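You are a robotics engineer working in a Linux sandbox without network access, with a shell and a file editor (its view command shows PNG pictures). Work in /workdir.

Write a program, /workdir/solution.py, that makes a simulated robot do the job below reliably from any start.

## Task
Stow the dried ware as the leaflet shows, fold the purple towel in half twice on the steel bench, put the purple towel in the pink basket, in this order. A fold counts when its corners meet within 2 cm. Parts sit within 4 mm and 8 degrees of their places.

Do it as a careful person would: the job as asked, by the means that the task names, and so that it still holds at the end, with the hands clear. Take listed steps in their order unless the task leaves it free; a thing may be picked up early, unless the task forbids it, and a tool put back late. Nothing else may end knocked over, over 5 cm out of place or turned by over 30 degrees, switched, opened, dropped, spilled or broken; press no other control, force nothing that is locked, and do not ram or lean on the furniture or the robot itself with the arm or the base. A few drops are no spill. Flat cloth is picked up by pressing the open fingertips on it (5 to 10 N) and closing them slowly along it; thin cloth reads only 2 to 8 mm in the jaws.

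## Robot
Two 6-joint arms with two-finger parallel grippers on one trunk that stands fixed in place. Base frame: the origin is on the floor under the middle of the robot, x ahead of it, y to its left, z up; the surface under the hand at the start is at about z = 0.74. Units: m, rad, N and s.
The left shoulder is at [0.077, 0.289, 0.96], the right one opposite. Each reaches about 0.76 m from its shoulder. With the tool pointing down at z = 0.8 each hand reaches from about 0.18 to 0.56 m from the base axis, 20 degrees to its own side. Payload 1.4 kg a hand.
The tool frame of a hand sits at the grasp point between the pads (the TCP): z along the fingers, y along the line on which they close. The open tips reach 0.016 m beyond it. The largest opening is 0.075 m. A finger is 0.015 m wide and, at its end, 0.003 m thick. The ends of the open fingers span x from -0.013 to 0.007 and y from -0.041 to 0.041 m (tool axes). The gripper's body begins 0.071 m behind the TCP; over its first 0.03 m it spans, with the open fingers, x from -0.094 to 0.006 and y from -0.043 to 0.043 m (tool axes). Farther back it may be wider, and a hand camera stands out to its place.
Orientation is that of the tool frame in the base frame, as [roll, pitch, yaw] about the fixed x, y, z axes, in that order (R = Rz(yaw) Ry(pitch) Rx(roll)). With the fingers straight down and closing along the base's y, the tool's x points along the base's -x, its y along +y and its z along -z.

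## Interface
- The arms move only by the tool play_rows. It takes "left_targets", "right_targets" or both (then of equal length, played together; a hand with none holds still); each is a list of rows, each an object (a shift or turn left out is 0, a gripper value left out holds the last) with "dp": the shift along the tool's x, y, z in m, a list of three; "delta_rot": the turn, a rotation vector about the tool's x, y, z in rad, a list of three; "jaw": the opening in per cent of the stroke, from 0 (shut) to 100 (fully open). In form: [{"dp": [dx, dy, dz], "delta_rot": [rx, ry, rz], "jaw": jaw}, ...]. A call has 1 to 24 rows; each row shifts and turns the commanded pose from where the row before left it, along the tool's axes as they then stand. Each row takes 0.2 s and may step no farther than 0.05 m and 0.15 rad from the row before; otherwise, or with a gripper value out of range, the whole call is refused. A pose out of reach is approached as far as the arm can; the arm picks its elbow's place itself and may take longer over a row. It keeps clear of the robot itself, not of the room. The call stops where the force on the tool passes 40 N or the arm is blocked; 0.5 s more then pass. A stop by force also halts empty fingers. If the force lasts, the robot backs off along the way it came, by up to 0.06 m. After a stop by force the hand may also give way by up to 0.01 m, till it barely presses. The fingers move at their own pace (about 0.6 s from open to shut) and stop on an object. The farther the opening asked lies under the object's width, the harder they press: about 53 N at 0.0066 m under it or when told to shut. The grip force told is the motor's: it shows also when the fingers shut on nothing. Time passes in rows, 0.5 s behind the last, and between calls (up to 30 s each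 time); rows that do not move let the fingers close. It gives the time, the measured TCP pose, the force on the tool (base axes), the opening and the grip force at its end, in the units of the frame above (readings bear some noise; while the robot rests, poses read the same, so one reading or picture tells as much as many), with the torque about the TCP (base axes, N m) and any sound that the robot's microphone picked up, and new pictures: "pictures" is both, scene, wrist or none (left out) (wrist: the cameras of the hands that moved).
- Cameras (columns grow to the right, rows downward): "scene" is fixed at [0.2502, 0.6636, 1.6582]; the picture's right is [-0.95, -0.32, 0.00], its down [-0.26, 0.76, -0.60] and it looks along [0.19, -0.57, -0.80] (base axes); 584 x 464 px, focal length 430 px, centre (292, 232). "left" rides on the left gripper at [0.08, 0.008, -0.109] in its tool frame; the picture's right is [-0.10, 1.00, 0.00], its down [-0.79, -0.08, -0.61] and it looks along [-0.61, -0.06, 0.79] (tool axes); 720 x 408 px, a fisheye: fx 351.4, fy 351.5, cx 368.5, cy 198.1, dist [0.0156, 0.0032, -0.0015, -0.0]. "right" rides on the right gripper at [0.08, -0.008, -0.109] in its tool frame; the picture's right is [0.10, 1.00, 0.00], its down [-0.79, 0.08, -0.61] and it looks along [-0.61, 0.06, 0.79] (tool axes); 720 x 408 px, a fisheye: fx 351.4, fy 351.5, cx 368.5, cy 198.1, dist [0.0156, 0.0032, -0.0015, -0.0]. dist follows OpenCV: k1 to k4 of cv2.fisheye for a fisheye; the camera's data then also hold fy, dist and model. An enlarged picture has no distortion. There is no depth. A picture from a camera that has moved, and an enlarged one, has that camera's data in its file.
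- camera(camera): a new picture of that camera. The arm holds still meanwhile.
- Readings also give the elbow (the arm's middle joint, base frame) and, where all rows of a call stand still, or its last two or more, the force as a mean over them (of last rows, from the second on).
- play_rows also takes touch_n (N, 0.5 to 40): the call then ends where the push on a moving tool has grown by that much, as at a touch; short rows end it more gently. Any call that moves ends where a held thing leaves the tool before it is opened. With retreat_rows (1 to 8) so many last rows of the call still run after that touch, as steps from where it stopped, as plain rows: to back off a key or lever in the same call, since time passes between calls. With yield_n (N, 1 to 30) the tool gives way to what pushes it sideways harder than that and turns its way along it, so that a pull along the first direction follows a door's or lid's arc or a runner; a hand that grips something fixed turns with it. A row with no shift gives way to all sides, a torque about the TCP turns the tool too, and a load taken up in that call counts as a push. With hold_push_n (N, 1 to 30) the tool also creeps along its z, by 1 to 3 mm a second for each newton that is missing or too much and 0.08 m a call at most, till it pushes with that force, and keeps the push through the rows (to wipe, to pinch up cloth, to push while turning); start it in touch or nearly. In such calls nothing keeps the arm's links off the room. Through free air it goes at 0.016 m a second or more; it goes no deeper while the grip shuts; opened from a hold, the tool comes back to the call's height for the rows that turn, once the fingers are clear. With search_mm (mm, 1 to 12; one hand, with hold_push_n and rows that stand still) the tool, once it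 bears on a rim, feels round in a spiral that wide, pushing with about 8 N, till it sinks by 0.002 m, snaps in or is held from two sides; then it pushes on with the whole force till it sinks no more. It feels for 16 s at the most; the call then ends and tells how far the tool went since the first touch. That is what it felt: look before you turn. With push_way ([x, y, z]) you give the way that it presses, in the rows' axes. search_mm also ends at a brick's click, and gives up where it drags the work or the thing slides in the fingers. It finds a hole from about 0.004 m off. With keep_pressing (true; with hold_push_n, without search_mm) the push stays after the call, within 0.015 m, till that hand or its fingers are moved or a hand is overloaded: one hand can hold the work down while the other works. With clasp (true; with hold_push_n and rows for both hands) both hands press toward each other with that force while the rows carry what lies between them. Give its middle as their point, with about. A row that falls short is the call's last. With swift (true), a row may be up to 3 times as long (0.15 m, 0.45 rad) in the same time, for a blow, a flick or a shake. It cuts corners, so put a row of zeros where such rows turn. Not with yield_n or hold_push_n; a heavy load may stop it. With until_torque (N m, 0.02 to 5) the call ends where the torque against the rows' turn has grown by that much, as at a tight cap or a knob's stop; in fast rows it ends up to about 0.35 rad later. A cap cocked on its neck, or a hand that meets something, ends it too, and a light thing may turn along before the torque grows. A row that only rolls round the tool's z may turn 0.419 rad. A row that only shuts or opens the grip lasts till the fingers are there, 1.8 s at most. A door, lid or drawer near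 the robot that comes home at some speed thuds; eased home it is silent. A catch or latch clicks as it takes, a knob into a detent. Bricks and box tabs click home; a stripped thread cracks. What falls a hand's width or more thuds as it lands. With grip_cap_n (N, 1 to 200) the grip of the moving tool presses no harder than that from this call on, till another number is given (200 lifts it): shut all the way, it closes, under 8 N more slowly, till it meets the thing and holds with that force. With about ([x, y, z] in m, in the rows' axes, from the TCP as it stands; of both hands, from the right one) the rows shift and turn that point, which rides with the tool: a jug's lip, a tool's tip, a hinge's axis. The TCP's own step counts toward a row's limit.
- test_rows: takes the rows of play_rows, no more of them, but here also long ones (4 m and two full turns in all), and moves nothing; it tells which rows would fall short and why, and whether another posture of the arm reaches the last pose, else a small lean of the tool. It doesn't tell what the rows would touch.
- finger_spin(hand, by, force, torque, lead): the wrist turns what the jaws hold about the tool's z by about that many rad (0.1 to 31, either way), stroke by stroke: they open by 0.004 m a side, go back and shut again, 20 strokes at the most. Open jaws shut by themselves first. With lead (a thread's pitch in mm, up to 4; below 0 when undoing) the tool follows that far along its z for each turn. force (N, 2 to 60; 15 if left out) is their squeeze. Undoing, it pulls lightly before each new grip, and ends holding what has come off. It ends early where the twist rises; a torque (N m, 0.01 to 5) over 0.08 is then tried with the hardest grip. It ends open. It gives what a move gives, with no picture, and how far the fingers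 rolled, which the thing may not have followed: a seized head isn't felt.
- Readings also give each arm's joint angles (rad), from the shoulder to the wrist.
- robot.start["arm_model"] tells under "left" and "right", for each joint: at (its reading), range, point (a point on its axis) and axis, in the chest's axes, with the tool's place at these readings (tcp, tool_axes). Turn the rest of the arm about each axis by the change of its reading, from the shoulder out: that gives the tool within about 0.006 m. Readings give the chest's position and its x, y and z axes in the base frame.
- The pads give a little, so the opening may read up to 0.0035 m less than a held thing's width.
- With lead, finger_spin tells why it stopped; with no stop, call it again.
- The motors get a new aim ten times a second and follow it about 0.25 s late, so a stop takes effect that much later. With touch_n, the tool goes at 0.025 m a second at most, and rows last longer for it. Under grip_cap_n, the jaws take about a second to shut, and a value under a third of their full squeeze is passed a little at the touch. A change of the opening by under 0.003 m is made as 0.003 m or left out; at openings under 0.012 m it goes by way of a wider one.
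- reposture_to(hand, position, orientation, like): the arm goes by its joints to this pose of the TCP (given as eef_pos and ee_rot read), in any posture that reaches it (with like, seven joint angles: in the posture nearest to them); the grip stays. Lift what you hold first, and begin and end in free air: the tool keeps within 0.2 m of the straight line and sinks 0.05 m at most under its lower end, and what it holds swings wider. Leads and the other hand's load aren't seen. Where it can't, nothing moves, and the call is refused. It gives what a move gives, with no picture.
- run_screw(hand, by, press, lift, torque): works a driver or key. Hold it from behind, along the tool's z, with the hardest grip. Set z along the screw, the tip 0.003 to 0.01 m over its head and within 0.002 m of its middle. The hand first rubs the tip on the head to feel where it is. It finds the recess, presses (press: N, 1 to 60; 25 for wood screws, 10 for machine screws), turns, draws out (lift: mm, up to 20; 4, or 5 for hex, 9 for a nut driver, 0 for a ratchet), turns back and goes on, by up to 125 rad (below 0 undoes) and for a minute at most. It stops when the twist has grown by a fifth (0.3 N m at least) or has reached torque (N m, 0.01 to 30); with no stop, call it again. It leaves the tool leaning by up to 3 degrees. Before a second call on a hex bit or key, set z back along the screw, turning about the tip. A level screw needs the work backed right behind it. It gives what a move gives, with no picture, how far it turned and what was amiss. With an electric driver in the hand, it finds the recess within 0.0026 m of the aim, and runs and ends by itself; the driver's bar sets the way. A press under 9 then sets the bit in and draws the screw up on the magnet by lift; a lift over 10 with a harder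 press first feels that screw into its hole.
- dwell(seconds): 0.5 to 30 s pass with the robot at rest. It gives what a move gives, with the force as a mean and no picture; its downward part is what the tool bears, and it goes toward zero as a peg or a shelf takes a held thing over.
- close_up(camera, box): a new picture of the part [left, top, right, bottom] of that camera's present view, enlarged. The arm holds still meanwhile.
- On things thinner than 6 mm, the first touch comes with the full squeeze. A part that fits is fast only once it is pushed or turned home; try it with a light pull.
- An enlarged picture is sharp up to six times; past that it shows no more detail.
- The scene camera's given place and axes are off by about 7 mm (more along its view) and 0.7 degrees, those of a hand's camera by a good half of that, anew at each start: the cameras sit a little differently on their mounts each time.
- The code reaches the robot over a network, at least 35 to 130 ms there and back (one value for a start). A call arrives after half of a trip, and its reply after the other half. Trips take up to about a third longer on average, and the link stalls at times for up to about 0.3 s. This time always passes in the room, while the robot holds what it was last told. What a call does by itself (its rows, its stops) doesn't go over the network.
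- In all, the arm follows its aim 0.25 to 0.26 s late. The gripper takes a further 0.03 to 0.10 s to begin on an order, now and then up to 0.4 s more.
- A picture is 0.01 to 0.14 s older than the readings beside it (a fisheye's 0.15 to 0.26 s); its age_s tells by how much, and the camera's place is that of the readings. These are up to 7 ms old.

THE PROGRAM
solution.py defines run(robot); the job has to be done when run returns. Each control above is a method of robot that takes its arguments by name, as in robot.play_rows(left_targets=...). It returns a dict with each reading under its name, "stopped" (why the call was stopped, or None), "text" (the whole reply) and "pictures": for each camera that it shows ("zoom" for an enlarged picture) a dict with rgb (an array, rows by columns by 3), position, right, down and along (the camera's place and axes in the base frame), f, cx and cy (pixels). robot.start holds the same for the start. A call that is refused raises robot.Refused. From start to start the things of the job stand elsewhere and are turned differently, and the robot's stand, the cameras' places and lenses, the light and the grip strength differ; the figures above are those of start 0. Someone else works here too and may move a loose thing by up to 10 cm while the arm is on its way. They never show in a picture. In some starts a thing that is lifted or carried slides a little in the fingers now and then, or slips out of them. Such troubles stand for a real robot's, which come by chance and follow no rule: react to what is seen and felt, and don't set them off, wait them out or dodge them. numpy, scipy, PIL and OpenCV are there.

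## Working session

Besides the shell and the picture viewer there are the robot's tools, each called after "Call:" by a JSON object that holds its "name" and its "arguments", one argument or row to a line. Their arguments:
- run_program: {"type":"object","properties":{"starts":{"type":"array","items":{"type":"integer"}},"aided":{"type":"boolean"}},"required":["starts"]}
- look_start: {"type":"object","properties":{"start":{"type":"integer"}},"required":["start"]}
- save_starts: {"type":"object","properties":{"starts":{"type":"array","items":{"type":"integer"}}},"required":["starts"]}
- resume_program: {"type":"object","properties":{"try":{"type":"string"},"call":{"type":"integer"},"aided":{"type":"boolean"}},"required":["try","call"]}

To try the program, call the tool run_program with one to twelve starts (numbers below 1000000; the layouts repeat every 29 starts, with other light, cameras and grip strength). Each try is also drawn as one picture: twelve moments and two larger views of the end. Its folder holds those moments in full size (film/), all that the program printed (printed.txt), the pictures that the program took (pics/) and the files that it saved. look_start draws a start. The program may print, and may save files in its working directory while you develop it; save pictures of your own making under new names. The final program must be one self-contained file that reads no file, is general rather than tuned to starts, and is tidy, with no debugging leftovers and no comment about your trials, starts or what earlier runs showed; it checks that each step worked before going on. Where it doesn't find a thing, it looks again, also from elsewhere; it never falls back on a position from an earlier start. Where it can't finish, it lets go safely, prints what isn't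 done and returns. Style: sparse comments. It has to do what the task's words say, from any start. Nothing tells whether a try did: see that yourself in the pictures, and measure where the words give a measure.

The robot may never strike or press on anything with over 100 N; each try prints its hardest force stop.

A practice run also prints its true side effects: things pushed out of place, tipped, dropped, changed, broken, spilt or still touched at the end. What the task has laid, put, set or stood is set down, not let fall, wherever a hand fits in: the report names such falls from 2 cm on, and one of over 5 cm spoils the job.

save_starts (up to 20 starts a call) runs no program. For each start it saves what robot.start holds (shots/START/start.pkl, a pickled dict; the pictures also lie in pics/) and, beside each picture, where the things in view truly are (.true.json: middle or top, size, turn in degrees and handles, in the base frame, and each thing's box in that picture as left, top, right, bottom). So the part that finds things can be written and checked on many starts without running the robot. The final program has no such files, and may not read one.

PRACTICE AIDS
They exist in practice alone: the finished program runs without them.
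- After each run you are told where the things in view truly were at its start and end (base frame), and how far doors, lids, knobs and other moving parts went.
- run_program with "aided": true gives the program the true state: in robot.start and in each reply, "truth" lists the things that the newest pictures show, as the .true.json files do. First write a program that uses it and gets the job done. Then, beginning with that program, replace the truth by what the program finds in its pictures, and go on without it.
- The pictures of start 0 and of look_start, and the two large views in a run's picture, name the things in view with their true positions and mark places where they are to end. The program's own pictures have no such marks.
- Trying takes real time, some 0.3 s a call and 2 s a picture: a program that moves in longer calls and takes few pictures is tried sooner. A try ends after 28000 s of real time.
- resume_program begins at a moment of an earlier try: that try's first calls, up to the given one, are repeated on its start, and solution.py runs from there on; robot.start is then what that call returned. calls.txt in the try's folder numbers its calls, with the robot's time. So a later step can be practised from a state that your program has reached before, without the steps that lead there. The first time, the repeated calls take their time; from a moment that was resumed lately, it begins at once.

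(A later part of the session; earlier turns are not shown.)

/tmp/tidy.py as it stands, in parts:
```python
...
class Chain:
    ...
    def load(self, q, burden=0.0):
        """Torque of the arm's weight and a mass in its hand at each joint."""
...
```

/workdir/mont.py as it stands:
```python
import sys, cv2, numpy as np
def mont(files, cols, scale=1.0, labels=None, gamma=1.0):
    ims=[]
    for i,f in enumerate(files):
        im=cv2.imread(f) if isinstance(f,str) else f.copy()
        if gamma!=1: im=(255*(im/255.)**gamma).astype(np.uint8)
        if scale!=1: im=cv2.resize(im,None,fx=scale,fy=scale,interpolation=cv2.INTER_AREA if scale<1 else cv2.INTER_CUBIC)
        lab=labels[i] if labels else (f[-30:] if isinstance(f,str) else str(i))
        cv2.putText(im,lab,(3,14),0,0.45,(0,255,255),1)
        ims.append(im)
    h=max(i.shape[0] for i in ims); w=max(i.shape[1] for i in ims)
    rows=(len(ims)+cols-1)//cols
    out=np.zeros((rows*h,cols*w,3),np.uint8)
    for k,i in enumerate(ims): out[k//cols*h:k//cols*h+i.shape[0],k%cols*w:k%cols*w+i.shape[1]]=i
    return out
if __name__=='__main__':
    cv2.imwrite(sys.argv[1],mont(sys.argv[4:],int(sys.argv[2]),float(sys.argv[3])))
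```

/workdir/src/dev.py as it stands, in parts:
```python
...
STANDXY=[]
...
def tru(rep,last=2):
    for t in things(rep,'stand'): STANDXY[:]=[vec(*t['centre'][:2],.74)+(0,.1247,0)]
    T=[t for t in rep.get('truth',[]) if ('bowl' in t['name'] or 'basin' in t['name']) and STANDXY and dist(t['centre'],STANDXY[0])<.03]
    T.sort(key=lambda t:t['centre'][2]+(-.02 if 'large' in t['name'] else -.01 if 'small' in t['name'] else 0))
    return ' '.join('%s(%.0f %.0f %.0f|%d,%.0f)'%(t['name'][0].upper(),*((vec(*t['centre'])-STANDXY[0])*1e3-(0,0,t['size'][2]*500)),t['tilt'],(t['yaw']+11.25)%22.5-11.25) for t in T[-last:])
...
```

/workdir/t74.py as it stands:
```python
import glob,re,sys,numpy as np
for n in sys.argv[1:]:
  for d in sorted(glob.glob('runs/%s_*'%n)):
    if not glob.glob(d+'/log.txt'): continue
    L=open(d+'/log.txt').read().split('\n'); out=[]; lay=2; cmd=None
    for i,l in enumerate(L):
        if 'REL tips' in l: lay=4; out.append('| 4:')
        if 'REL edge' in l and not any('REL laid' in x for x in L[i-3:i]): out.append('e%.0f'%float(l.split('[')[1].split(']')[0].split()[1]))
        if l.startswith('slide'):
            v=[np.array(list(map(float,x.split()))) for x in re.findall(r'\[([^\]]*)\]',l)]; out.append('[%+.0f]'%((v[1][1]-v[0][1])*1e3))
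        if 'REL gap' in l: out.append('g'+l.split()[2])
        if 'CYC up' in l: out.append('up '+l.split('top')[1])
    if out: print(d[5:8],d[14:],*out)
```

```bash
cd /workdir; python3 t74.py 084 085 086 087 088; for d in runs/087_* runs/088_*; do echo -n "${d:5} "; awk '/DONE2/{f=1} f' $d/log.txt | grep -E "REL far|REL true|REL seen" | awk '/REL true/{print last, seen, $0; exit} /REL far/{last=$0} /REL seen/{seen=$0}' | sed -e 's/REL //g' -e 's/  */ /g' | cut -c1-200; done
```

```text
084 116 [+124]
084 118 [+124]
084 120 [+117]
084 121 [+117]
084 124 [+124]
084 134 [+117]
084 136 [+117]
085 142 e3 [+11] e14 g2.9 | 4: e33 [-26] e17 g6.5 up  204 MAX 11 0.0065
085 144 e2 [+12] e12 g3.3 | 4: e21 [-15] e8 g5.2 up  207 MAX 25 0.0052
085 145 [+124] e15 g3.3 | 4: e33 [-26] e12 g5.6 up  205 MAX 16 0.0056
085 146 e12 g3.2 | 4: e31 [-24] e13 g6.2 up  205 MAX 13 0.0062
085 147 [+124] e1 [+12] e14 g3.4 | 4: e34 [-27] e7 [+13] e9 g4.6 up  204 MAX 22 0.0046
085 148 e7 g2.7 | 4: e17 g5.1 up  206 MAX 18 0.0051
085 149 [+117] e1 [+13] e15 g3.2 | 4: e36 [-29] e18 g6.2 up  203 MAX 21 0.0062
085 150 [+117] e13 g3.8 | 4: e12 g5.1 up  206 MAX 16 0.0051
085 151 e9 g3.8 | 4: e26 [-20] e9 g6.4 up  202 MAX 21 0.0064
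085 153 [+124] e7 g3.4 | 4: e23 [-16] e7 [+13] e19 g4.9 up  207 MAX 19 0.0049
087 155 [+117] e3 [+11] e18 g3.4 | 4: e23 [-16] e8 g3.8 e8 g6.1 up  193 MAX 194 0.005
087 156 e1 [+12] e14 g3.6 | 4: e16 g5.4 up  205 MAX 20 0.0054
087 157 e1 [+12] e16 g3.3 | 4: e34 [-27] e9 g6.2 up  198 MAX 20 0.0062
087 158 e2 [+12] e13 g3.3 | 4: e33 [-27] e11 g5.0 up  201 MAX 12 0.005
087 159 [+116] e3 [+11] e11 g3.2 | 4: e10 g6.5 up  204 MAX 16 0.0065
087 160 [+124] e1 [+13] e19 [-14] e6 g3.4 | 4: e17 g5.1 up  205 MAX 21 0.0051
087 161 [+117] e2 [+11] e6 g3.2 | 4: e13 g6.5 up  203 MAX 15 0.0065
087 162 [+124] e1 [+12] e8 g3.6 | 4: e24 [-17] e7 [+13] e11 g5.0 up  203 MAX 19 0.005
087 163 [+117] e-1 [+15] e9 g3.2 | 4: e14 g5.1 up  207 MAX 22 0.0051
087 164 [+123] e13 g3.4 | 4: e31 [-24] e14 g5.5 up  202 MAX 18 0.0055
087 165 [+117] e4 [+10] e15 g3.2 | 4: e18 g5.2 up  209 MAX 19 0.0052
087 166 e4 [+9] e10 g3.3 | 4: e25 [-19] e6 [+13] e22 [-16] e6 [+13] e20 [-14] e9 g4.8 up  204 MAX 29 0.0048
088 167 [+117] e10 g3.3 | 4: e34 [-24] e14 g5.3 up  204 MAX 18 0.0053
088 168 [+116] e2 [+13] e20 [-10] e13 g2.9 | 4: e8 [+11] e19 g6.5 up  205 MAX 15 0.0065
088 169 e16 g3.4 | 4: e26 [-13] e12 g6.5 up  201 MAX 12 0.0065
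088 170 e3 [+12] e16 g3.2 | 4: e28 [-15] e11 g5.0 up  205 MAX 16 0.005
088 171 e10 g3.4 | 4: e13 g6.4 up  203 MAX 16 0.0064
088 172 e1 [+14] e18 g3.9 | 4: e28 [-16] e11 g5.3 up  203 MAX 14 0.0053
088 173 e4 [+11] e14 g3.4 | 4: e31 [-19] e13 g5.3 up  205 MAX 15 0.0053
088 174 [+124] e10 g3.1 | 4: e22 [-8] e12 g5.9 up  204 MAX 14 0.0059
088 175 e11 g3.0 | 4: e35 [-24] e16 g5.3 up  207 MAX 18 0.0053
088 176 [+125] e15 g3.1 | 4: e35 [-25] e14 g6.1 up  204 MAX 18 0.0061
088 177 e-6 [+21] e0 [+14] e3 [+12] e10 g3.3 | 4: e-9 [+28] e-1 [+20] e7 [+12] e8 [+12] [-92] [+8] [+3] [-7] [+4] [+21] [-22]
088 178 [+118] e7 g3.1 | 4: e30 [-18] e16 g5.2 up  207 MAX 15 0.0052
087_start155  far A(412 -260 2) B(413 13 14) seen [ 413. -261. 3. 411. 10. 16.] len 271 true A(416 -261 2) B(411 7 22) C(410 5 25) D(416 -260 6)
087_start156  far A(413 -264 3) B(421 5 15) seen [ 415. -264. 3. 416. 4. 19.] len 267 true A(424 -264 3) B(417 4 18) C(413 -8 30) D(423 -267 10)
087_start157  far A(415 -265 2) B(420 4 15) seen [ 417. -266. 3. 418. 1. 19.] len 267 true A(421 -266 2) B(417 3 19) C(418 3 24) D(420 -268 10)
087_start158  far A(419 -265 2) B(418 6 15) seen [ 418. -264. 3. 417. 4. 17.] len 268 true A(428 -264 2) B(414 2 21) C(417 1 24) D(426 -269 9)
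087_start159  far A(398 -269 2) B(398 4 16) seen [ 393. -265. 3. 397. 5. 16.] len 270 true A(394 -269 2) B(396 2 18) C(396 1 21) D(395 -266 7)
087_start160  far A(407 -264 2) B(410 8 16) seen [ 408. -264. 3. 407. 5. 19.] len 268 true A(414 -263 2) B(407 2 21) C(405 1 27) D(413 -261 11)
087_start161  far A(407 -266 2) B(417 4 16) seen [ 407. -266. 3. 415. 3. 19.] len 268 true A(413 -267 2) B(418 4 18) C(418 3 23) D(415 -265 11)
087_start162  far A(393 -267 2) B(402 5 16) seen [ 390. -267. 3. 401. 3. 16.] len 271 true A(397 -269 2) B(398 4 19) C(399 1 20) D(394 -267 5)
087_start163  far A(413 -265 2) B(415 2 16) seen [ 412. -267. 3. 412. 1. 19.] len 268 true A(423 -270 2) B(411 1 17) C(410 -2 27) D(426 -267 12)
087_start164  far A(390 -262 2) B(393 10 14) seen [ 388. -260. 3. 392. 9. 16.] len 269 true A(391 -262 2) B(387 14 12) C(380 14 30) D(392 -259 9)
087_start165  far A(404 -263 2) B(413 9 15) seen [ 403. -264. 3. 412. 8. 16.] len 272 true A(410 -266 2) B(415 3 19) C(412 4 25) D(411 -265 11)
087_start166  far A(415 -263 2) B(422 8 15) seen [ 416. -263. 3. 419. 4. 18.] len 268 true A(421 -263 2) B(419 6 19) C(412 1 33) D(423 -264 11)
088_start167  far A(411 -263 2) B(411 12 12) seen [ 411. -264. 3. 414. 10. 11.] len 274 true A(413 -263 2) B(411 12 13) C(408 9 25) D(415 -260 10)
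088_start168  far A(399 -264 2) B(404 7 15) seen [ 396. -267. 3. 403. 5. 17.] len 272 true A(407 -262 2) B(398 5 20) C(398 4 23) D(403 -266 9)
088_start169  far A(425 -258 2) B(421 15 12) seen [ 425. -261. 3. 419. 15. 14.] len 275 true A(434 -258 2) B(419 17 12) C(420 17 22) D(433 -257 9)
088_start170  far A(419 -263 2) B(423 8 15) seen [ 420. -263. 3. 420. 5. 17.] len 268 true A(426 -264 2) B(419 5 19) C(417 4 29) D(425 -266 10)
088_start171  far A(419 -265 2) B(426 8 13) seen [ 417. -263. 3. 427. 8. 14.] len 271 true A(418 -267 1) B(428 6 15) C(424 12 28) D(425 -264 10)
088_start172  far A(416 -263 2) B(421 8 15) seen [ 418. -264. 3. 418. 5. 17.] len 269 true A(426 -263 2) B(422 0 18) C(422 1 23) D(426 -267 10)
088_start173  far A(417 -264 2) B(422 7 15) seen [ 418. -262. 3. 419. 7. 19.] len 269 true A(419 -267 2) B(423 4 18) C(418 4 30) D(423 -266 11)
088_start174  far A(401 -262 2) B(401 10 14) seen [ 399. -261. 3. 400. 10. 16.] len 271 true A(404 -261 2) B(395 13 13) C(389 10 30) D(405 -262 11)
088_start175  far A(413 -263 3) B(422 9 13) seen [ 414. -265. 3. 422. 8. 15.] len 273 true A(415 -265 2) B(433 9 14) C(445 7 27) D(420 -266 9)
088_start176  far A(415 -261 2) B(423 11 15) seen [ 416. -261. 3. 421. 9. 18.] len 270 true A(420 -260 2) B(423 15 13) C(418 13 29) D(420 -258 11)
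088_start177  far A(413 -266 2) B(420 4 15) seen [ 412. -265. 3. 417. 3. 18.] len 268 true A(421 -271 2) B(424 -6 7) C(424 -3 20) D(421 -272 11)
088_start178  far A(401 -261 2) B(412 11 14) seen [ 401. -267. 3. 409. 8. 17.] len 275 true A(404 -263 2) B(411 9 16) C(406 11 27) D(406 -264 11)
```

```bash
cd /workdir; sed -n 1,150p src/dev.py | head -120; cat e11.py
```

```text
import pickle, os, time
np.set_printoptions(precision=4,suppress=True,linewidth=200)
LOGF=open('log.txt','w')
def log(*a):
    print(*a,file=LOGF,flush=True)
def state(b,tag='',arms=None):
    for a in arms or b.arms:
        p,R=a.pose; g=a.goal()
        log('%6.1f'%b.reply['time_s'],tag,a.side[0],p,'err',np.round((p-g[0])*1000,1),np.round(np.degrees(turn_of(R@g[1].T)),1),'F',a.force,'gap',a.gap,b.reply[a.side+'_grip_force'],b.reply['stopped'] or '')
def things(rep,name): return [t for t in rep.get('truth',[]) if name in t['name']]
class Tape:
    "records every call, so that a run can be replayed offline"
    def __init__(s,robot): s.r=robot; s.start=robot.start; s.calls=[]; s.Refused=robot.Refused; s.truth={}
    def __getattr__(s,name):
        def f(**k):
            r=getattr(s.r,name)(**k); s.calls.append((name,k,dict(r,pictures={c:dict(p,rgb=None) for c,p in r.get('pictures',{}).items()}))); s.last=r
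            if r.get('stopped'): log('   STOP',name,r['stopped'])
            return r
        return f
    def save(s): pickle.dump((s.start,s.calls),open('tape.pkl','wb'))
def szoom(robot,P,w):
    c=Camera(robot.start['pictures']['scene'])
    u,v=c.project(P); w=w*c.f[0]/np.linalg.norm(P-c.p); h=w*464/584
    u=np.clip(u,w/2,584-w/2); v=np.clip(v,h/2,464-h/2)
    return robot.close_up(camera='scene',box=[int(u-w/2),int(v-h/2),int(u+w/2),int(v+h/2)])
def wzoom(room,view,P,w):
    u,v=view.project(P); h=min(w,400); u=np.clip(u,w/2,720-w/2); v=np.clip(v,h/2,408-h/2)
    return View(room.robot.close_up(camera=view.arm.side,box=[int(u-w/2),int(v-h/2),int(u+w/2),int(v+h/2)])['pictures']['zoom'],view.arm)
def report(room):
    for a in room.body.arms:
        log(a.side,'off',np.degrees(a.x[:6]).round(2),'foot',(a.x[6:9]*1e3).round(1),np.degrees(a.x[9:11]).round(2),'mount',(a.x[11:14]*1e3).round(1),np.degrees(a.x[14:17]).round(2),'sag',np.degrees(a.x[17:]).round(2))
    log(' '.join(v.arm.side[0]+':'+''.join(t.kind.name[0] for t in v.marks) for v in room.views))
    log([(t.kind.name,*np.round(t.p[:2]*1e3).astype(int).tolist()) for t in room.things])
STANDXY=[]
def tr(rep,kind,near):
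    for t in things(rep,'stand'): STANDXY[:]=[vec(*t['centre'][:2],.74)+(0,.1247,0)]
    T=things(rep,{'bowl':'bowl','small basin':'small nest','large basin':'large nest'}[kind.name])
    if T and STANDXY:
        T=sorted(T,key=lambda t:np.linalg.norm(vec(*t['centre'])-near-(0,0,.2)) if dist(t['centre'],near)<.12 else 9)[:1]
        log('   TRUE',[(np.round((vec(*t['centre'])-STANDXY[0])*1e3,1).tolist(),t['tilt']) for t in T])

def tru(rep,last=2):
    for t in things(rep,'stand'): STANDXY[:]=[vec(*t['centre'][:2],.74)+(0,.1247,0)]
    T=[t for t in rep.get('truth',[]) if ('bowl' in t['name'] or 'basin' in t['name']) and STANDXY and dist(t['centre'],STANDXY[0])<.03]
    T.sort(key=lambda t:t['centre'][2]+(-.02 if 'large' in t['name'] else -.01 if 'small' in t['name'] else 0))
    return ' '.join('%s(%.0f %.0f %.0f|%d,%.0f)'%(t['name'][0].upper(),*((vec(*t['centre'])-STANDXY[0])*1e3-(0,0,t['size'][2]*500)),t['tilt'],(t['yaw']+11.25)%22.5-11.25) for t in T[-last:])
def checkpoint(name,robot,obj):
    room=obj if isinstance(obj,Room) else obj.room; r=room.robot
    room.robot=room.body.robot=room.body.left.robot=room.body.right.robot=None
    for v in room.views: v.shed()
    import types,sys
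    class P(pickle.Pickler):
        def persistent_id(s,o):
            if isinstance(o,(type,Kind)):
                for k,v in G.items():
                    if v is o: return k
    P(open(name+'.ck','wb')).dump(obj); log('checkpoint',name,len(robot.calls))
    room.robot=room.body.robot=room.body.left.robot=room.body.right.robot=r
def restore(path,robot):
    class U(pickle.Unpickler):
        def persistent_load(s,k): return G[k]
    obj=U(open(path,'rb')).load(); room=obj if isinstance(obj,Room) else obj.room
    room.robot=room.body.robot=room.body.left.robot=room.body.right.robot=robot
    return obj
G=globals()
def lnear(rep,p):
    T=things(rep,'ladle'); return min(T,key=lambda t:np.linalg.norm(vec(*t['centre'])-p)) if T else None
def ltru(rep,p):
    t=lnear(rep,p); return t and '(%.0f %.0f %.0f) yaw %d tilt %d'%(*(vec(*t['centre'])*1e3),t['yaw'],t['tilt'])
LCENTRE=vec(.09,0,.009)
def lerr(rep,l):
    t=lnear(rep,l.point(*LCENTRE))
    return t and 'err%s yaw %d/%d tilt %d/%.0f'%(((l.point(*LCENTRE)-t['centre'])*1e3).round(0),t['yaw'],bearing(l.R[:,0]),t['tilt'],np.degrees(np.arccos((l.R@CUP_AXES)[2,2])))
def htru(rep):
    for t in things(rep,'stand'): STANDXY[:]=[vec(*t['centre'][:2],.74)+(0,.1247,0)]
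    return ' '.join('(%.0f %.0f %.0f|%d,%d)'%(*((vec(*t['centre'])-STANDXY[0])*1e3),t['yaw'],t['tilt']) for t in things(rep,'ladle') if t['centre'][2]>.82)
def variant(tag):
    i=0
    while True:
        try: os.mkdir('/workdir/var/%s_%d'%(tag,i)); return i
        except FileExistsError: i+=1
def towel(rep,room):
    for t in things(rep,'stand'): STANDXY[:]=[vec(*t['centre'][:2],.74)+(0,.1242,0)]
    T=things(rep,'towel')
    if T: return np.array(T[0]['own_corners'])+at(room.stand.p-STANDXY[0],0),T[0]
    return None,None
def tlog(tag,rep,room):
    c,t=towel(rep,room)
    log('%6.1f'%room.body.reply['time_s'],tag,t and ' | '.join('%.0f %.0f %.0f'%tuple((p-(0,0,.74))*1e3) for p in c)+' open %.2f top %.0f'%(t['lies_open'],(t['top_z']-.74)*1e3),'gap',*['%.1f'%(a.gap*1e3) for a in room.body.arms]); return c
def resumed(robot,path):
    room=restore(path,robot); b=room.body; b.take(robot.start)
    for a in b.arms: a.aim=a.read_pose()
    STANDXY[:]=[room.sxy]; return room
def tipzoom(room,arm,w=260,name=None):
    cam=Camera(dict(rgb=np.zeros((408,720,3)),f=351.4,cx=360,cy=204,dist=[.0156,.0032,-.0015,0]),*arm.camera_in_hand()); u,v=cam.project(vec(0,0,.012))
    return room.robot.close_up(camera=arm.side,box=[int(u-w/2),int(max(0,v-w/2)),int(u+w/2),int(max(0,v-w/2)+w)])
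TUNE={}; SHOTS=[]
def keep(tag,job,views,shape):
    c=tlog(tag,job.room.robot.last,job.room) if tag=='see' else towel(job.room.robot.last,job.room)[0]
    if tag=='see' and c is not None: log('   GAPS',gaps(c))
    SHOTS.append([dict(tag=tag,data=dict(v.data,rgb=cv2.imencode('.png',v.rgb)[1]),p=v.p,R=v.R,hand=v.hand,gap=v.gap,truth=c,around=shape and shape.middle) for v in views])
def gaps(c):
    d=np.linalg.norm((c[:,None]-c)[...,:2],axis=2)
    return ' '.join('%s%s(%.0f %.0f %.0f)'%('ABCD'[i],'ABCD'[j],*((c[j]-c[i])*1e3)) for i in range(4) for j in range(i+1,4) if d[i,j]<.07)
def rel(tag,p,job,way,across,which):
    c=towel(job.room.robot.last,job.room)[0]
    if c is not None: log('   REL',tag,' '.join('%s(%.0f %.0f %.0f)'%(k,(c['ABCD'.index(k)]-p)@way*1e3,(c['ABCD'.index(k)]-p)@across*1e3,(c['ABCD'.index(k)][2]-.74)*1e3) for k in which))
def own(job,facing):
    c,t=towel(job.room.robot.last,job.room); R=about(UP,-facing-90)
    return t and ' '.join('%s(%.0f %.0f %.0f)'%('ABCD'[j],*(R@(c[j]-c[0])*1e3)) for j in (1,2,3))+' top %.0f MAX %.0f'%((t['top_z']-.74)*1e3,np.linalg.norm(c[:,None]-c,axis=2).max()*1e3)
def peek(job,arm,P,az,tilt,distance=.16,w=150):
    "a close side view of a place"
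    p,R=job.room.vantage(arm,P,tool(az,tilt),distance,28)
    job.travel(arm,p,R,.86,jaw=OPEN,rest=3); v=job.room.snap(arm); u=v.project(P); h=w
    x,y=np.clip(u[0],w/2,720-w/2),np.clip(u[1],h/2,408-h/2)
    return job.room.robot.close_up(camera=arm.side,box=[int(x-w/2),int(y-h/2),int(x+w/2),int(y+h/2)])
def ytru(rep,thing):
    T=[t for t in rep.get('truth',[]) if ('bowl' in t['name'] or 'basin' in t['name'])]
    if not T or thing.kind is LADLE: return ''
real_run=run
def staged(cls,tag):
  class S(cls):
    def run(s):
      r=s.room.robot
      for c in r.calls: tru(c[2]); towel(c[2],s.room)
      s.room.sxy=STANDXY[0]
      if tag=='1': report(s.room)
      else: s.body.dwell(); checkpoint('room'+tag,r,s.room)
      try: super().run()
      except Exception as e: log('END',tag,repr(e),s.body.reply['time_s']); raise
      log('DONE'+tag,tru(r.last,9) if tag=='1' else htru(r.last),s.body.reply['time_s'],'wall %.0f'%(time.time()-T0))
  return S
T0=time.time()
STEPS=[(n,staged(c,str(i+1))) for i,(n,c) in enumerate(STEPS)]
def run(robot):
  robot=Tape(robot)
  try: real_run(robot)
  finally: log('wall %.0f cpu %.0f'%(time.time()-T0,time.process_time())); robot.save(); pickle.dump(SHOTS,open('shots.pkl','wb'))
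```

```bash
cd /workdir; awk '/DONE1/{print; exit} {print}' runs/088_start174/log.txt | grep -v "^   back\|^   open\|miss" | cut -c1-230 | tail -62
```

```text
   in hand yawerr 3.6 [0.74] [-1.8  0.7 -0.3] [1.5 1.3 0.1] tilt 2.2 0.0043
   in hand yawerr 4.5 [0.76] [-0.1 -0.1  0. ] [-0.3 -0.   0.1] tilt 1.1 0.0043
   in hand yawerr 4.4 [0.74] [-0.1 -0.1  0.1] [-0.  -0.1  0.1] tilt 0.4 0.0043
   near  [-0.6  1.3 18.3] [ 1.4 -0.7 -2.2] S(0 -1 12|0,1) B(-1 0 18|0,4)
   measure b 0.66 [-1.5  1.5] z 16.1 tilt 0.4 L(0 -1 8|0,-4) S(0 -1 12|0,1) B(-1 0 17|0,4) bbts
   measure b 0.66 [-1.7  1.6] z 16.0 tilt 0.5 L(0 -1 8|0,-4) S(0 -1 12|0,1) B(-1 0 17|0,4) bbts
plan bowl left (260, -1, 0) 260.7
   moved 0.1 tilt 0.3
   moved 1.7 tilt 0.2
   in hand yawerr 2.3 [0.72] [-0.8 -0.4 -1.2] [-1.7 -1.9  1.3] tilt 1.9 0.0027
   in hand yawerr 3.4 [0.76] [ 0.9 -0.4  2.2] [0.7 1.2 0.5] tilt 2.0 0.0027
   in hand yawerr 3.7 [0.74] [-0.1  0.1  0.5] [-0.  -0.2 -0. ] tilt 0.4 0.0027
   near  [-1.2 -0.2 29.3] [ 0.3 -0.5  0.2] B(-1 0 17|0,4) B(1 0 30|1,4)
   measure b 0.65 [-1.   1.1] z 25.4 tilt 0.2 S(0 -1 12|0,1) B(-1 0 16|0,4) B(-1 0 26|0,4) bts
plan bowl left (200, -1, 0) 296.7
   moved 0.2 tilt 0.2
   moved 1.7 tilt 0.2
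   in hand yawerr 0.1 [0.76] [-0.7  1.1 -0.1] [-1.5 -0.4  0.9] tilt 1.1 0.0043
   in hand yawerr 0.6 [0.75] [-0.  0.  0.] [ 0. -0. -0.] tilt 0.7 0.0043
   in hand yawerr 0.4 [0.74] [0.1 0.1 0.1] [ 0.1 -0.1  0.1] tilt 0.7 0.0043
   near  [ 0.2 -0.1 38.5] [ 0.3 -0.5  0.7] B(-1 0 26|0,4) B(0 0 39|0,0)
   measure b 0.68 [-0.4  0.8] z 35.3 tilt 0.3 B(-1 0 16|0,4) B(-1 0 26|0,4) B(-1 0 36|0,2) ts
plan bowl left (20, 1, 0) 328.5
   moved 1.6 tilt 0.2
   moved 2.0 tilt 0.1
   in hand yawerr 3.8 [0.71] [-3.4  1.4 -0.2] [ 1.2  1.6 -1.1] tilt 1.3 0.0035
   STOP play_rows stopped in row 5 (left hand): the held thing left the tool; the commanded pose is now the measured one
   AGAIN stopped in row 5 (left hand): the held thing left the tool; the commanded pose is now the measured one
   found [0.2971 0.1699 0.7406] 0.7360377528096193
plan bowl left (300, -1, 0) 354.3
   moved 0.7 tilt 0.2
   moved 1.5 tilt 0.1
   in hand yawerr -3.0 [0.74] [-2.7 -1.4 -0.2] [-1.4  1.1  0.3] tilt 1.2 0.0027
   in hand yawerr -3.1 [0.75] [0.3 0.2 0.1] [ 0.2 -0.2  0.1] tilt 0.5 0.0027
   in hand yawerr -2.9 [0.74] [0.1 0.  0.1] [-0.  -0.1  0. ] tilt 0.1 0.0027
   near  [-12.6  -1.2  49. ] [ 1.  -0.4  1.5] B(-7 0 38|6,1) B(-11 1 50|0,-3)
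   measure b 0.65 [-8.8 -0.2] z 45.7 tilt 4.7 B(-7 0 26|0,2) B(-7 0 36|0,-1) B(-11 0 48|7,-2) ts
   measure b 0.48 [-10.2   0.6] z 43.1 tilt 0.1 B(-7 0 26|0,2) B(-7 0 36|0,-1) B(-11 0 48|7,-2) ts
   nudge left [-0.97  0.25 -0.  ] 28.0
   nudged [ 1.   0.  -0.2] [-0.3 -0.1  1.1] B(0 -1 38|5,-4) B(0 -2 47|7,-4)
   measure b 0.70 [-3.9  1.1] z 45.0 tilt 0.6 B(-3 0 26|0,-2) B(-3 0 36|0,-4) B(-3 0 46|0,-4) ts
   nudge right [-1.    0.02 -0.  ] 28.0
   nudged [-1.7 -1.4 -1. ] [-0.9 -0.8 -0.3] B(-3 -1 36|0,-3) B(-2 -1 46|0,-3)
   measure b 0.69 [-2.6 -0.2] z 45.4 tilt 0.2 B(-3 -1 26|0,-0) B(-3 -1 36|0,-3) B(-2 -1 46|0,-3) s
plan bowl right (20, 1, 0) 437.4
   moved 1.0 tilt 1.4
   moved 3.2 tilt 0.4
   in hand yawerr 3.9 [0.75] [-2.4  0.2 -0.1] [1.2 1.7 0.2] tilt 1.7 0.0039
   in hand yawerr 7.2 [0.76] [ 0.3 -0.3  0.6] [-0.1  0.8 -0.5] tilt 1.4 0.0031
   in hand yawerr 7.0 [0.75] [-0.   0.   0.1] [0.1 0.  0. ] tilt 0.7 0.0031
   near  [-1.9  0.3 58. ] [-2.3 -1.6 -1.7] B(-2 0 46|0,-3) B(-2 0 58|0,7)
   measure b 0.70 [-1.9  0.3] z 57.5 tilt 0.4 B(-2 -1 36|0,-3) B(-2 0 46|0,-3) B(-2 -1 57|0,7) t
plan bowl left (40, 1, 0) 485.3
   moved 1.3 tilt 1.2
   moved 2.6 tilt 1.3
   in hand yawerr -4.2 [0.7] [-0.8  0.9 -0. ] [ 2.   1.  -0.9] tilt 2.9 0.0043
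   in hand yawerr -4.4 [0.72] [-0.   0.5 -0.6] [0.1 0.2 0.1] tilt 0.9 0.0043
   in hand yawerr -4.9 [0.69] [ 0.2  0.2 -0.3] [ 0.1  0.1 -0.1] tilt 0.5 0.0043
   near  [14.8 -2.4 72.8] [ 0.3 -0.1  5.6] B(8 -4 58|6,5) B(14 -6 76|1,-5)
   measure b 0.52 [2.8 1.9] z 64.0 tilt 3.3 B(1 -1 45|0,-5) B(0 0 57|2,4) B(-1 2 71|8,-10) ts
   measure b 0.65 [2.4 1.7] z 67.4 tilt 5.5 B(1 -1 45|0,-5) B(0 0 57|2,4) B(-1 2 71|8,-10) ts
DONE1 L(0 -1 8|0,-4) S(1 -1 12|0,1) B(1 -1 16|0,-4) B(1 -1 26|0,-4) B(1 -1 36|0,-5) B(1 -1 45|0,-5) B(0 0 57|2,4) B(-1 2 71|8,-10) 521.8 wall 745
```

```bash
cd /workdir; cat src/b_arm.py; sed -n 1,40p off.py
```

```text
class Arm:
    """One arm. All poses given to it and read from it are true ones, by its calibration."""

    # Joint offsets, shift and lean of the foot, shift and turn of the camera on its mount, sag per N m.
    MEAN = np.radians(np.r_[0, -0.4, np.zeros(8), -0.7, np.zeros(6), 0.075, 0.14, 0.45])
    SPREAD = np.r_[[0.01, 0.017, 0.017, 0.05, 0.04, 0.06], [0.015] * 3, [0.005] * 2, [0.004] * 3, [0.005] * 3,
                   np.radians([0.03, 0.06, 0.2])]
    GIVE = sorted(product(range(0, 50, 2), range(-15, 16, 5)), key=lambda give: give[0] + 2.1 * abs(give[1]))

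    def __init__(self, robot, side):
        self.robot, self.side = robot, side
        self.chain = Chain(side, robot.start)
        self.sign = self.chain.sign
        self.foot = self.chain.origin + Chain.AXIS_AT[0]
        self.x, self.mean, self.spread = self.MEAN.copy(), self.MEAN, self.SPREAD
        self.slack = np.zeros(6)
        self.burden = 0.0
        self.reply = robot.start
        self.aim = self.read_pose()
        cam = Camera(robot.start["pictures"][side])
        self.mount = self.aim[1].T @ (cam.p - self.aim[0]), self.aim[1].T @ cam.R

    def read_pose(self):
        return (np.array(self.reply[self.side + "_eef_pos"], float),
                Rotation.from_euler("xyz", self.reply[self.side + "_ee_rot"]).as_matrix())

    @property
    def q(self):
        return np.delete(np.array(self.reply[self.side + "_joint angles"], float), 2)

    @property
    def gap(self):
        return self.reply[self.side + "_finger_gap"]

    @property
    def pose(self):
        return self.true_pose(self.q)

    @property
    def p(self):
        return self.pose[0]

    @property
    def R(self):
        return self.pose[1]

    def bent(self, load, slack):
        return self.x[:6] + np.r_[0, self.x[17:20], 0, 0] * load + slack

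    def lean(self):
        return turn(np.r_[self.x[9:11], 0])

    def placed(self, p, R):
        """From the chain's frame to the room."""
        lean = self.lean()
        return self.foot + self.x[6:9] + (p - self.foot) @ lean.T, lean @ R

    def true_pose(self, q):
        return self.placed(*self.chain.pose(q + self.bent(self.chain.load(q, self.burden), self.slack)))

    def camera_in_hand(self):
        return self.mount[0] + self.x[11:14], turn(self.x[14:17]) @ self.mount[1]

    def solve(self, p, R):
        """Motor angles for a true pose, and the room (rad) left to the limits."""
        lean = self.lean()
        q, stretch = self.chain.solve(self.foot + (p - self.foot - self.x[6:9]) @ lean, lean.T @ R)
        q = q - self.bent(self.chain.load(q, self.burden), self.slack)
        return q, min((q - self.chain.range[:, 0]).min(), (self.chain.range[:, 1] - q).min(), stretch)

    def spare(self, p, R):
        return self.solve(p, R)[1]

    def goal(self):
        """The true pose that the present command stands for."""
        return self.true_pose(self.chain.solve(*self.aim)[0])

    def azimuth(self, p):
        return bearing(np.asarray(p, float)[:2] - self.foot[:2])

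    def leaned(self, p, R, spare=0.03):
        """The pose, leaned outward and rolled no more than its reach needs."""
        axis = np.cross(heading(self.azimuth(p)), UP)
        for lean, roll in self.GIVE:
            axes = about(axis, lean) @ R @ about(UP, roll)
            if self.spare(p, axes) > spare:
                return p, axes
        raise OutOfReach(f"the {self.side} hand cannot reach {np.round(p, 3)}")

    def midway(self, a, b):
        """The pose halfway between two, turned the way round that the wrist can go."""
        return (a[0] + b[0]) / 2, self.true_pose((self.solve(*a)[0] + self.solve(*b)[0]) / 2)[1]

    def row_to(self, aim, jaw=None):
        (p0, R0), (p1, R1) = self.aim, aim
        self.aim = aim
        row = {"dp": (R0.T @ (p1 - p0)).tolist(), "delta_rot": turn_of(R0.T @ R1).tolist()}
        if jaw is not None:
            row["jaw"] = float(np.clip(jaw / OPEN * 100, 0, 100))
        return row


def steps_between(a, b, step, angle):
    return max(1, int(np.ceil(max(np.linalg.norm(b[0] - a[0]) / step,
                                  np.linalg.norm(turn_of(a[1].T @ b[1])) / angle) - 1e-6)))


def blend(a, b, t):
    return a[0] + (b[0] - a[0]) * t, a[1] @ turn(turn_of(a[1].T @ b[1]) * t)


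class Robot:
    """Both arms; plays paths of true poses."""

    def __init__(self, robot):
        self.robot = robot
        self.left, self.right = self.arms = Arm(robot, "left"), Arm(robot, "right")
        self.reply = robot.start

    def take(self, reply):
        self.reply = self.left.reply = self.right.reply = reply
        return reply

    def play(self, rows, **options):
        """rows: {arm: list}. Tells whether it ended at a touch that was asked for; other stops raise Again."""
        count = len(next(iter(rows.values())))
        size = int(np.ceil(count / np.ceil(count / 24)))
        for i in range(0, count, size):
            try:
                reply = self.take(self.robot.play_rows(
                    **{arm.side + "_targets": r[i:i + size] for arm, r in rows.items()}, **options))
                stopped = reply["stopped"] or ("out of reach" if "hand out of reach" in reply["text"] else None)
            except self.robot.Refused as why:
                stopped = f"refused: {why}"
            if stopped:
                for arm in rows:
                    arm.aim = arm.read_pose()
                if "as much as was asked" in stopped:
                    return True
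                raise (OutOfReach if "reach" in stopped else Again)(stopped)
        for arm in rows:
            if "hold_push_n" in options or np.linalg.norm(arm.read_pose()[0] - arm.aim[0]) > 0.02:
                arm.aim = arm.read_pose()
        return False

    def aims(self, paths, step, angle):
        """Commands along paths {arm: [(p, R), ...]} of equal length; R None keeps the axes."""
        now, aims = {arm: arm.goal() for arm in paths}, []
        for legs in zip(*paths.values()):
            to = {arm: (np.asarray(p, float), now[arm][1] if R is None else R) for arm, (p, R) in zip(paths, legs)}
            stages = [to]
            if any(np.linalg.norm(turn_of(now[arm][1].T @ to[arm][1])) > 1.6 for arm in paths):
                stages = [{arm: arm.midway(now[arm], to[arm]) for arm in paths}, to]
            for to in stages:
                n = max(steps_between(now[arm], to[arm], step, angle) for arm in paths)
                aims += [{arm: arm.chain.pose(arm.solve(*arm.leaned(*blend(now[arm], to[arm], (i + 1) / n)))[0])
                          for arm in paths} for i in range(n)]
                now = to
        return aims

    def move(self, paths, step=0.035, angle=0.12, jaw=None, rest=0, **options):
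        rows = {arm: [] for arm in paths}
        for aims in self.aims(paths, step, angle):
            n = max(steps_between(arm.aim, aim, 0.049, 0.147) for arm, aim in aims.items())
            for arm, aim in aims.items():
                rows[arm] += [arm.row_to(blend(arm.aim, aim, 1 / (n - i)), jaw) for i in range(n)]
        for arm in paths:
            rows[arm] += [{}] * rest
        return self.play(rows, **options)

    def go(self, arm, p, R=None, **options):
        return self.move({arm: [(p, R)]}, **options)

    def shift(self, arm, by, **options):
        return self.go(arm, arm.goal()[0] + by, **options)

    def trim(self, arm, p, R, within=0.001, tries=3):
        """Corrects the command till the soft joints have brought the hand to a pose."""
        for _ in range(tries):
            (at_p, at_R), (aim_p, aim_R) = arm.pose, arm.goal()
            if np.linalg.norm(p - at_p) < within and np.linalg.norm(turn_of(R @ at_R.T)) < 0.02:
                break
            self.go(arm, aim_p + p - at_p, R @ at_R.T @ aim_R, step=0.01, rest=1)

    def grip(self, arms, gap, rows=1, by=0 * UP, **options):
        """Brings the jaws to a gap, in so many even rows, while the hands shift by a little."""
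        return self.play({arm: [arm.row_to((arm.aim[0] + arm.aim[1] @ arm.R.T @ by / rows, arm.aim[1]), g)
                                for g in np.linspace(arm.gap, gap, rows + 1)[1:]] for arm in arms}, **options)

    def anchor(self, arms):
        """Pressing shifts the robot's own command by an unknown amount; in free air, this sets it anew."""
        for arm in arms:
            with suppress(self.robot.Refused):
                self.take(self.robot.reposture_to(
                    hand=arm.side, position=arm.aim[0].tolist(), like=self.reply[arm.side + "_joint angles"],
                    orientation=Rotation.from_matrix(arm.aim[1]).as_euler("xyz").tolist()))

    def dwell(self, seconds=0.5):
        return self.take(self.robot.dwell(seconds=seconds))
import glob
for f in sorted(glob.glob('/workdir/src/[a-h]_*.py')): exec(compile(open(f).read(),f,'exec'))
import pickle,sys,json,os,time,io
exec(open('/workdir/src/dev.py').read().replace("open('log.txt','w')","sys.stdout if os.environ.get('LOG') else io.StringIO()"))
from mont import mont
np.set_printoptions(precision=4,suppress=True,linewidth=200)
class Fake:
    def __init__(s,n): s.start=pickle.load(open(f'/workdir/shots/{n}/start.pkl','rb')) if isinstance(n,int) else n
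def truth(n):
    T={}
    for f in glob.glob(f'/workdir/shots/{n%29}/**/*.true.json',recursive=True):
        t=json.load(open(f))
        for o in (t if isinstance(t,list) else t['things']): T[(o['name'],tuple(o.get('centre',o.get('top'))))]=o
    return list(T.values())
def stand_xy(n): return vec(*[t for t in truth(n) if 'stand' in t['name']][0]['centre'][:2],0)
def true_things(n):
    S=stand_xy(n); o=[]
    for k,ps in ((BOWL,[(-245,391),(-356,492),(-356,290),(-134,492),(-134,290),(-355,-487)]),(LARGE_BASIN,[(-173,-451)]),(SMALL_BASIN,[(-330,-314)]),(TRAY,[(-245,391),(-245,-389)])):
        for p in ps: o.append(Thing(k,S+at(vec(*p)/1000,k.foot),spread=vec(4e-4,4e-4,2e-4,1e-5,1e-5,1e-5)))
    return o
def rect(cam,o,e1,e2,w,h,res,grid=0.02,gamma=0.7):
    "image of the plane o+e1*s+e2*t; s right, t down"
    s,t=np.meshgrid((np.arange(int(w/res))+.5)*res,(np.arange(int(h/res))+.5)*res)
    P=vec(*o)+s[...,None]*vec(*e1)+t[...,None]*vec(*e2); u=cam.project(P)
    im=sample(cam.rgb,u)[...,::-1]*cam.sees(u)[...,None]; im=np.ascontiguousarray((255*(im/255.)**gamma).astype(np.uint8))
    if grid:
        for a in np.arange(0,w,grid):
            for c in np.arange(0,h,grid): cv2.circle(im,(int(a/res),int(c/res)),1,(0,255,255) if abs(a/grid%5)>.01 or abs(c/grid%5)>.01 else (0,0,255),-1)
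    return im
def draw(cam,P,col=(0,255,0),im=None,r=1,gamma=0.7,k=1):
    if im is None:
        im=np.ascontiguousarray((255*(cam.rgb[...,::-1]/255.)**gamma).astype(np.uint8))
        if k!=1: im=cv2.resize(im,None,fx=k,fy=k,interpolation=cv2.INTER_CUBIC)
    U=np.atleast_2d(P); U=cam.project(U) if U.shape[-1]==3 else U
    for u in U.reshape(-1,2)*k:
        if np.all(np.abs(u)<5000): cv2.circle(im,(int((u[0]-.5)*16),int((u[1]-.5)*16)),int(r*16),col,-1,cv2.LINE_AA,4)
    return im
def show(v,things=None,k=1,r=.8):
    im=draw(v,np.zeros((0,2)),k=k)
    for t in (v.marks if things is None else things):
```

```bash
cd /workdir; sed -n 40,80p off.py; cat > t76.py <<'EOF'
import pickle,sys,numpy as np,io,os
from off import *
run,a,b=sys.argv[1],float(sys.argv[2]),float(sys.argv[3])
start,calls=pickle.load(open('runs/%s/tape.pkl'%run,'rb'))
for c in calls: tru(c[2])
t=0
for i,(n,k,rep) in enumerate(calls):
    t=rep.get('time_s',t)
    if a<=t<=b:
        s=[x for x in ('left','right') if k.get(x+'_targets')]
        d=''
        for x in s:
            R=Rotation.from_euler('xyz',rep[x+'_ee_rot']).as_matrix()
            dp=sum(np.array(r.get('dp',[0,0,0])) for r in k[x+'_targets'])
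            d+='%s n%d cmd%s at%s F%s gap%.1f'%(x[0],len(k[x+'_targets']),(R@dp*1e3).round(1),((np.array(rep[x+'_eef_pos'])-STANDXY[0])*1e3).round(1),np.round(rep[x+'_force'],1),rep[x+'_finger_gap']*1e3)
        print(i,'%.1f'%t,n[:4],d,tru(rep,3),rep.get('stopped') or '')
EOF
python3 t76.py 088_start174 493 522; echo; python3 t76.py 088_start174 364 392
```

```text
    for t in (v.marks if things is None else things):
        draw(v,v.edges(t,t.outline)[0],(0,0,255),im,r,k=k)
        if t in v.marks: draw(v,v.marks[t][1],(0,255,0),im,r,k=k)
    return im
def old_views(start):
    "views of run 005, with the old calibration"
    out,st=pickle.load(open(f'/workdir/runs/005_start{start}/cal.pkl','rb')); b=Robot(Fake(st)); C=pickle.load(open('/workdir/cals.pkl','rb')); V=[]
    for a in b.arms: c=C[(start,a.side)]; a.x=np.r_[c[:9],0,0,c[9:]]
    for h,rep in out:
        a=getattr(b,h); cam=Camera(rep['pictures'][h]); R=cam.R@a.mount[1].T; q=a.chain.solve(cam.p-R@a.mount[0],R)[0]
        a.reply=dict(st); a.reply[h+'_joint angles']=np.insert(q,2,0); V.append(View(rep['pictures'][h],a))
    return b,V
class Replay:
    "serves the recorded replies in order"
    def __init__(s,run): s.start,s.calls=pickle.load(open(f'/workdir/runs/{run}/tape.pkl','rb')); s.i=0; s.Refused=RuntimeError; s.run=run
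    def full(s,i):
        r=s.calls[i][2]; P={}
        for c,p in r.get('pictures',{}).items():
            f=sorted(glob.glob(f'/workdir/runs/{s.run}/pics/*_{c}.png'))
            if p['rgb'] is None:
                n=sum(c in x[2].get('pictures',{}) for x in s.calls[i:]); p=dict(p,rgb=cv2.imread(f[-n])[...,::-1].copy())
            P[c]=p
        return dict(r,pictures=P)
    def __getattr__(s,name):
        def f(**k):
            while s.calls[s.i][0]!=name: s.i+=1
            s.i+=1; s.last=s.full(s.i-1); return s.last
        return f
def tape_views(run,b=None,only=None):
    r=Replay(run); b=b or Robot(r); V=[]
    for i,(name,k,rep) in enumerate(r.calls):
        if 'left_eef_pos' in rep: b.take(rep)
        if name in('camera','close_up') and k['camera']!='scene' and (not only or only(i)):
            rep=r.full(i)
            v=View(next(iter(rep['pictures'].values())),getattr(b,k['camera'])); v.truth=rep.get('truth'); v.call=i; v.reply=b.reply; V.append(v)
    return b,V
296 493.2 play l n2 cmd[-2.2 -2.2  1.5] at[-248.4  220.4   79.6] F[ 0.8 -0.1 -0.6] gap31.6 B(-2 -1 36|0,-3) B(-2 0 46|0,-3) B(-2 -1 57|0,7) 
297 494.7 play l n4 cmd[ -5.6  -4.8 -18.8] at[-254.3  214.7   63.5] F[-0.4 -0.3  1. ] gap31.6 B(-2 -1 36|0,-3) B(-2 0 46|0,-3) B(-2 -1 57|0,7) 
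298 496.1 play l n2 cmd[0. 0. 0.] at[-254.1  214.1   62.6] F[-1.8  0.9  1.5] gap11.7 B(-2 -1 36|0,-3) B(-2 0 46|0,-3) B(-2 -1 57|0,7) 
299 497.2 play l n1 cmd[0. 0. 0.] at[-254.   214.2   61.7] F[ 2.1 -0.4 -0.9] gap4.3 B(-2 -1 36|0,-3) B(-2 0 46|0,-3) B(-2 -1 57|0,7) 
300 498.8 play l n5 cmd[ 0. -0. 15.] at[-250.1  215.1   73.8] F[ 0.3 -0.3 -1.9] gap4.3 B(-2 -1 36|0,-3) B(-2 0 46|0,-3) B(-2 -1 57|0,7) 
301 498.8 came  B(-2 -1 36|0,-3) B(-2 0 46|0,-3) B(-2 -1 57|0,7) 
302 502.9 play l n15 cmd[101.7 -25.3 105.8] at[-180.7  130.   180.9] F[ 1.7 -0.2 -1.4] gap4.3 B(-2 -1 36|0,-3) B(-2 0 46|0,-3) B(-2 -1 57|0,7) 
303 506.3 play l n14 cmd[143.3 -86.    0.2] at[-57.7  21.8 183.5] F[-4.4  2.6 -2.6] gap4.3 B(-2 0 46|0,-3) B(-2 -1 57|0,7) B(-7 -2 124|2,-5) 
304 506.3 came  B(-2 0 46|0,-3) B(-2 -1 57|0,7) B(-7 -2 124|2,-5) 
305 508.1 play l n3 cmd[19.1  2.2  0.2] at[-36.9  24.5 183.5] F[-4.4  2.9 -2. ] gap4.3 B(-2 0 46|0,-3) B(-2 -1 57|0,7) B(13 -1 125|1,-4) 
306 509.8 play l n5 cmd[ -0.5   0.  -44. ] at[-40.9  25.8 137.4] F[-1.7 -0.8  0.4] gap4.3 B(3 0 46|5,-3) B(4 -1 58|4,7) B(8 0 76|2,-5) 
307 510.8 play l n2 cmd[ 2.3 -3.4  2. ] at[-41.8  24.  138.6] F[ 0.2 -0.4 -0.4] gap4.3 B(2 -1 46|4,-4) B(3 -1 58|3,6) B(7 -2 78|2,-5) 
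308 511.9 play l n2 cmd[ 2.8 -1.2 -0.5] at[-40.4  22.6 139.1] F[-5.9  3.4 -1.5] gap4.3 B(3 -1 46|4,-4) B(4 -1 58|4,6) B(9 -3 79|2,-5) 
309 511.9 came  B(3 -1 46|4,-4) B(4 -1 58|4,6) B(9 -3 79|2,-5) 
310 513.2 play l n2 cmd[ 1.5 -0.2 -8. ] at[-36.5  20.9 134.8] F[ 0.  -0.8  4.1] gap4.3 B(6 -3 47|7,-4) B(7 -3 59|7,5) B(13 -5 76|1,-5) 
311 514.2 play l n2 cmd[-1.9  1.5 -2.9] at[-36.6  20.6 133.5] F[1.1 0.1 6.3] gap4.3 B(6 -3 47|6,-5) B(7 -4 59|6,5) B(13 -6 76|1,-5) 
312 515.5 play l n2 cmd[-1.5  2.1 -1.3] at[-36.8  20.2 133.3] F[ 0.3 -0.1  5.6] gap4.3 B(6 -3 47|6,-4) B(8 -4 58|6,5) B(14 -6 76|1,-5) 
313 516.5 play l n2 cmd[-1.9  0.6 -0.1] at[-35.2  20.7 132.8] F[-2.7  0.6  0.8] gap16.4 B(4 -2 46|4,-5) B(5 -3 58|4,4) B(10 -5 76|2,-6) 
314 518.0 play l n4 cmd[-6.2  3.4 19.7] at[-42.3  27.5 145.7] F[ 2.7 -1.2 -0.6] gap16.4 B(1 -1 46|1,-5) B(1 0 57|3,4) B(-2 2 73|11,-9) 
315 519.6 play l n5 cmd[-2.   1.4 39.6] at[-40.   25.1 192.3] F[-3.3  1.7 -1.1] gap32.4 B(1 -1 45|0,-5) B(0 0 57|2,4) B(-1 2 71|8,-10) 
316 519.6 came  B(1 -1 45|0,-5) B(0 0 57|2,4) B(-1 2 71|8,-10) 
317 521.8 play l n5 cmd[-26.8  14.  -16.9] at[-67.9  41.7 172.2] F[ 1.8 -1.4 -0.1] gap32.4 B(1 -1 45|0,-5) B(0 0 57|2,4) B(-1 2 71|8,-10) 
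318 521.8 came  B(1 -1 45|0,-5) B(0 0 57|2,4) B(-1 2 71|8,-10) 

220 364.3 play l n4 cmd[ -4.    6.3 -18.7] at[-327.8  315.6   61.6] F[-0.5 -0.1  0.6] gap32.0 B(-1 0 16|0,4) B(-1 0 26|0,4) B(-1 0 36|0,2) 
221 365.4 play l n2 cmd[0.9 1.  1. ] at[-327.3  315.5   61.6] F[0.1 0.2 1.1] gap32.0 B(-1 0 16|0,4) B(-1 0 26|0,4) B(-1 0 36|0,2) 
222 366.8 play l n2 cmd[0. 0. 0.] at[-327.8  315.9   61.6] F[1.9 0.  0.1] gap11.7 B(-1 0 16|0,4) B(-1 0 26|0,4) B(-1 0 36|0,2) 
223 367.9 play l n1 cmd[0. 0. 0.] at[-325.4  315.8   61.2] F[-1.4  0.5  0.3] gap2.7 B(-1 0 16|0,4) B(-1 0 26|0,4) B(-1 0 36|0,2) 
224 369.5 play l n5 cmd[ 0.1  0.1 15. ] at[-323.4  315.4   75. ] F[ 1.   0.1 -3.4] gap2.7 B(-1 0 16|0,4) B(-1 0 26|0,4) B(-1 0 36|0,2) 
225 369.5 came  B(-1 0 16|0,4) B(-1 0 26|0,4) B(-1 0 36|0,2) 
226 373.9 play l n17 cmd[ -33.1 -164.9   84.6] at[-225.8  159.   158.5] F[-2.2  1.6 -2.1] gap2.7 B(-1 0 16|0,4) B(-1 0 26|0,4) B(-1 0 36|0,2) 
227 377.8 play l n16 cmd[ 104.5 -153.1    1.2] at[-72.8  24.8 159.6] F[-3.2  1.5 -2.8] gap2.7 B(-1 0 26|0,4) B(-1 0 36|0,2) B(-15 2 100|0,-3) 
228 377.8 came  B(-1 0 26|0,4) B(-1 0 36|0,2) B(-15 2 100|0,-3) 
229 379.5 play l n2 cmd[ 1.3 -3.5  0. ] at[-71.8  21.9 157.6] F[-3.7  3.4 -3.5] gap2.7 B(-1 0 26|0,4) B(-1 0 36|0,2) B(-13 1 98|0,-3) 
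230 381.1 play l n5 cmd[  0.4  -0.8 -42.8] at[-69.4  18.6 118.7] F[1.  1.3 0.5] gap2.7 B(-2 0 27|2,4) B(-3 0 37|2,2) B(-9 -1 60|1,-3) 
231 382.2 play l n2 cmd[-1.9  1.4 -3.4] at[-69.3  19.8 116.1] F[0.  1.6 0. ] gap2.7 B(-3 0 27|3,4) B(-3 0 37|3,2) B(-9 0 58|1,-3) 
232 383.2 play l n2 cmd[-1.9  0.4  0. ] at[-70.7  20.1 115.1] F[ 3.  -0.6 -0.2] gap2.7 B(-4 0 28|4,4) B(-5 0 38|4,1) B(-10 0 56|1,-3) 
233 383.2 came  B(-4 0 28|4,4) B(-5 0 38|4,1) B(-10 0 56|1,-3) 
234 384.6 play l n2 cmd[-0.5  0.4 -6.4] at[-71.4  20.6 110.5] F[-1.2  2.2 -1.3] gap2.7 B(-5 0 28|6,4) B(-6 0 38|6,1) B(-11 1 52|0,-3) 
235 385.6 play l n2 cmd[-0.1 -0.1 -2.2] at[-71.2  20.  108.6] F[ 1.  -0.4  1.5] gap2.7 B(-6 0 28|6,2) B(-7 0 38|6,1) B(-11 1 50|0,-3) 
236 386.6 play l n2 cmd[-1.8  0.7 -0.1] at[-70.6  19.1 107.9] F[ 2.8 -1.4  1. ] gap14.8 B(-3 0 26|2,2) B(-4 0 37|1,0) B(-6 0 48|3,-2) 
237 388.1 play l n4 cmd[-7.2  2.6 19.5] at[-80.7  21.5 124.2] F[ 4.5 -3.7 -0.5] gap14.8 B(-7 0 26|0,2) B(-7 0 36|0,-1) B(-11 0 48|7,-2) 
238 389.7 play l n5 cmd[-1.8  0.9 39.7] at[-84.7  24.  160.8] F[ 0.4  0.6 -1.5] gap31.6 B(-7 0 26|0,2) B(-7 0 36|0,-1) B(-11 0 48|7,-2) 
239 389.7 came  B(-7 0 26|0,2) B(-7 0 36|0,-1) B(-11 0 48|7,-2) 
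```

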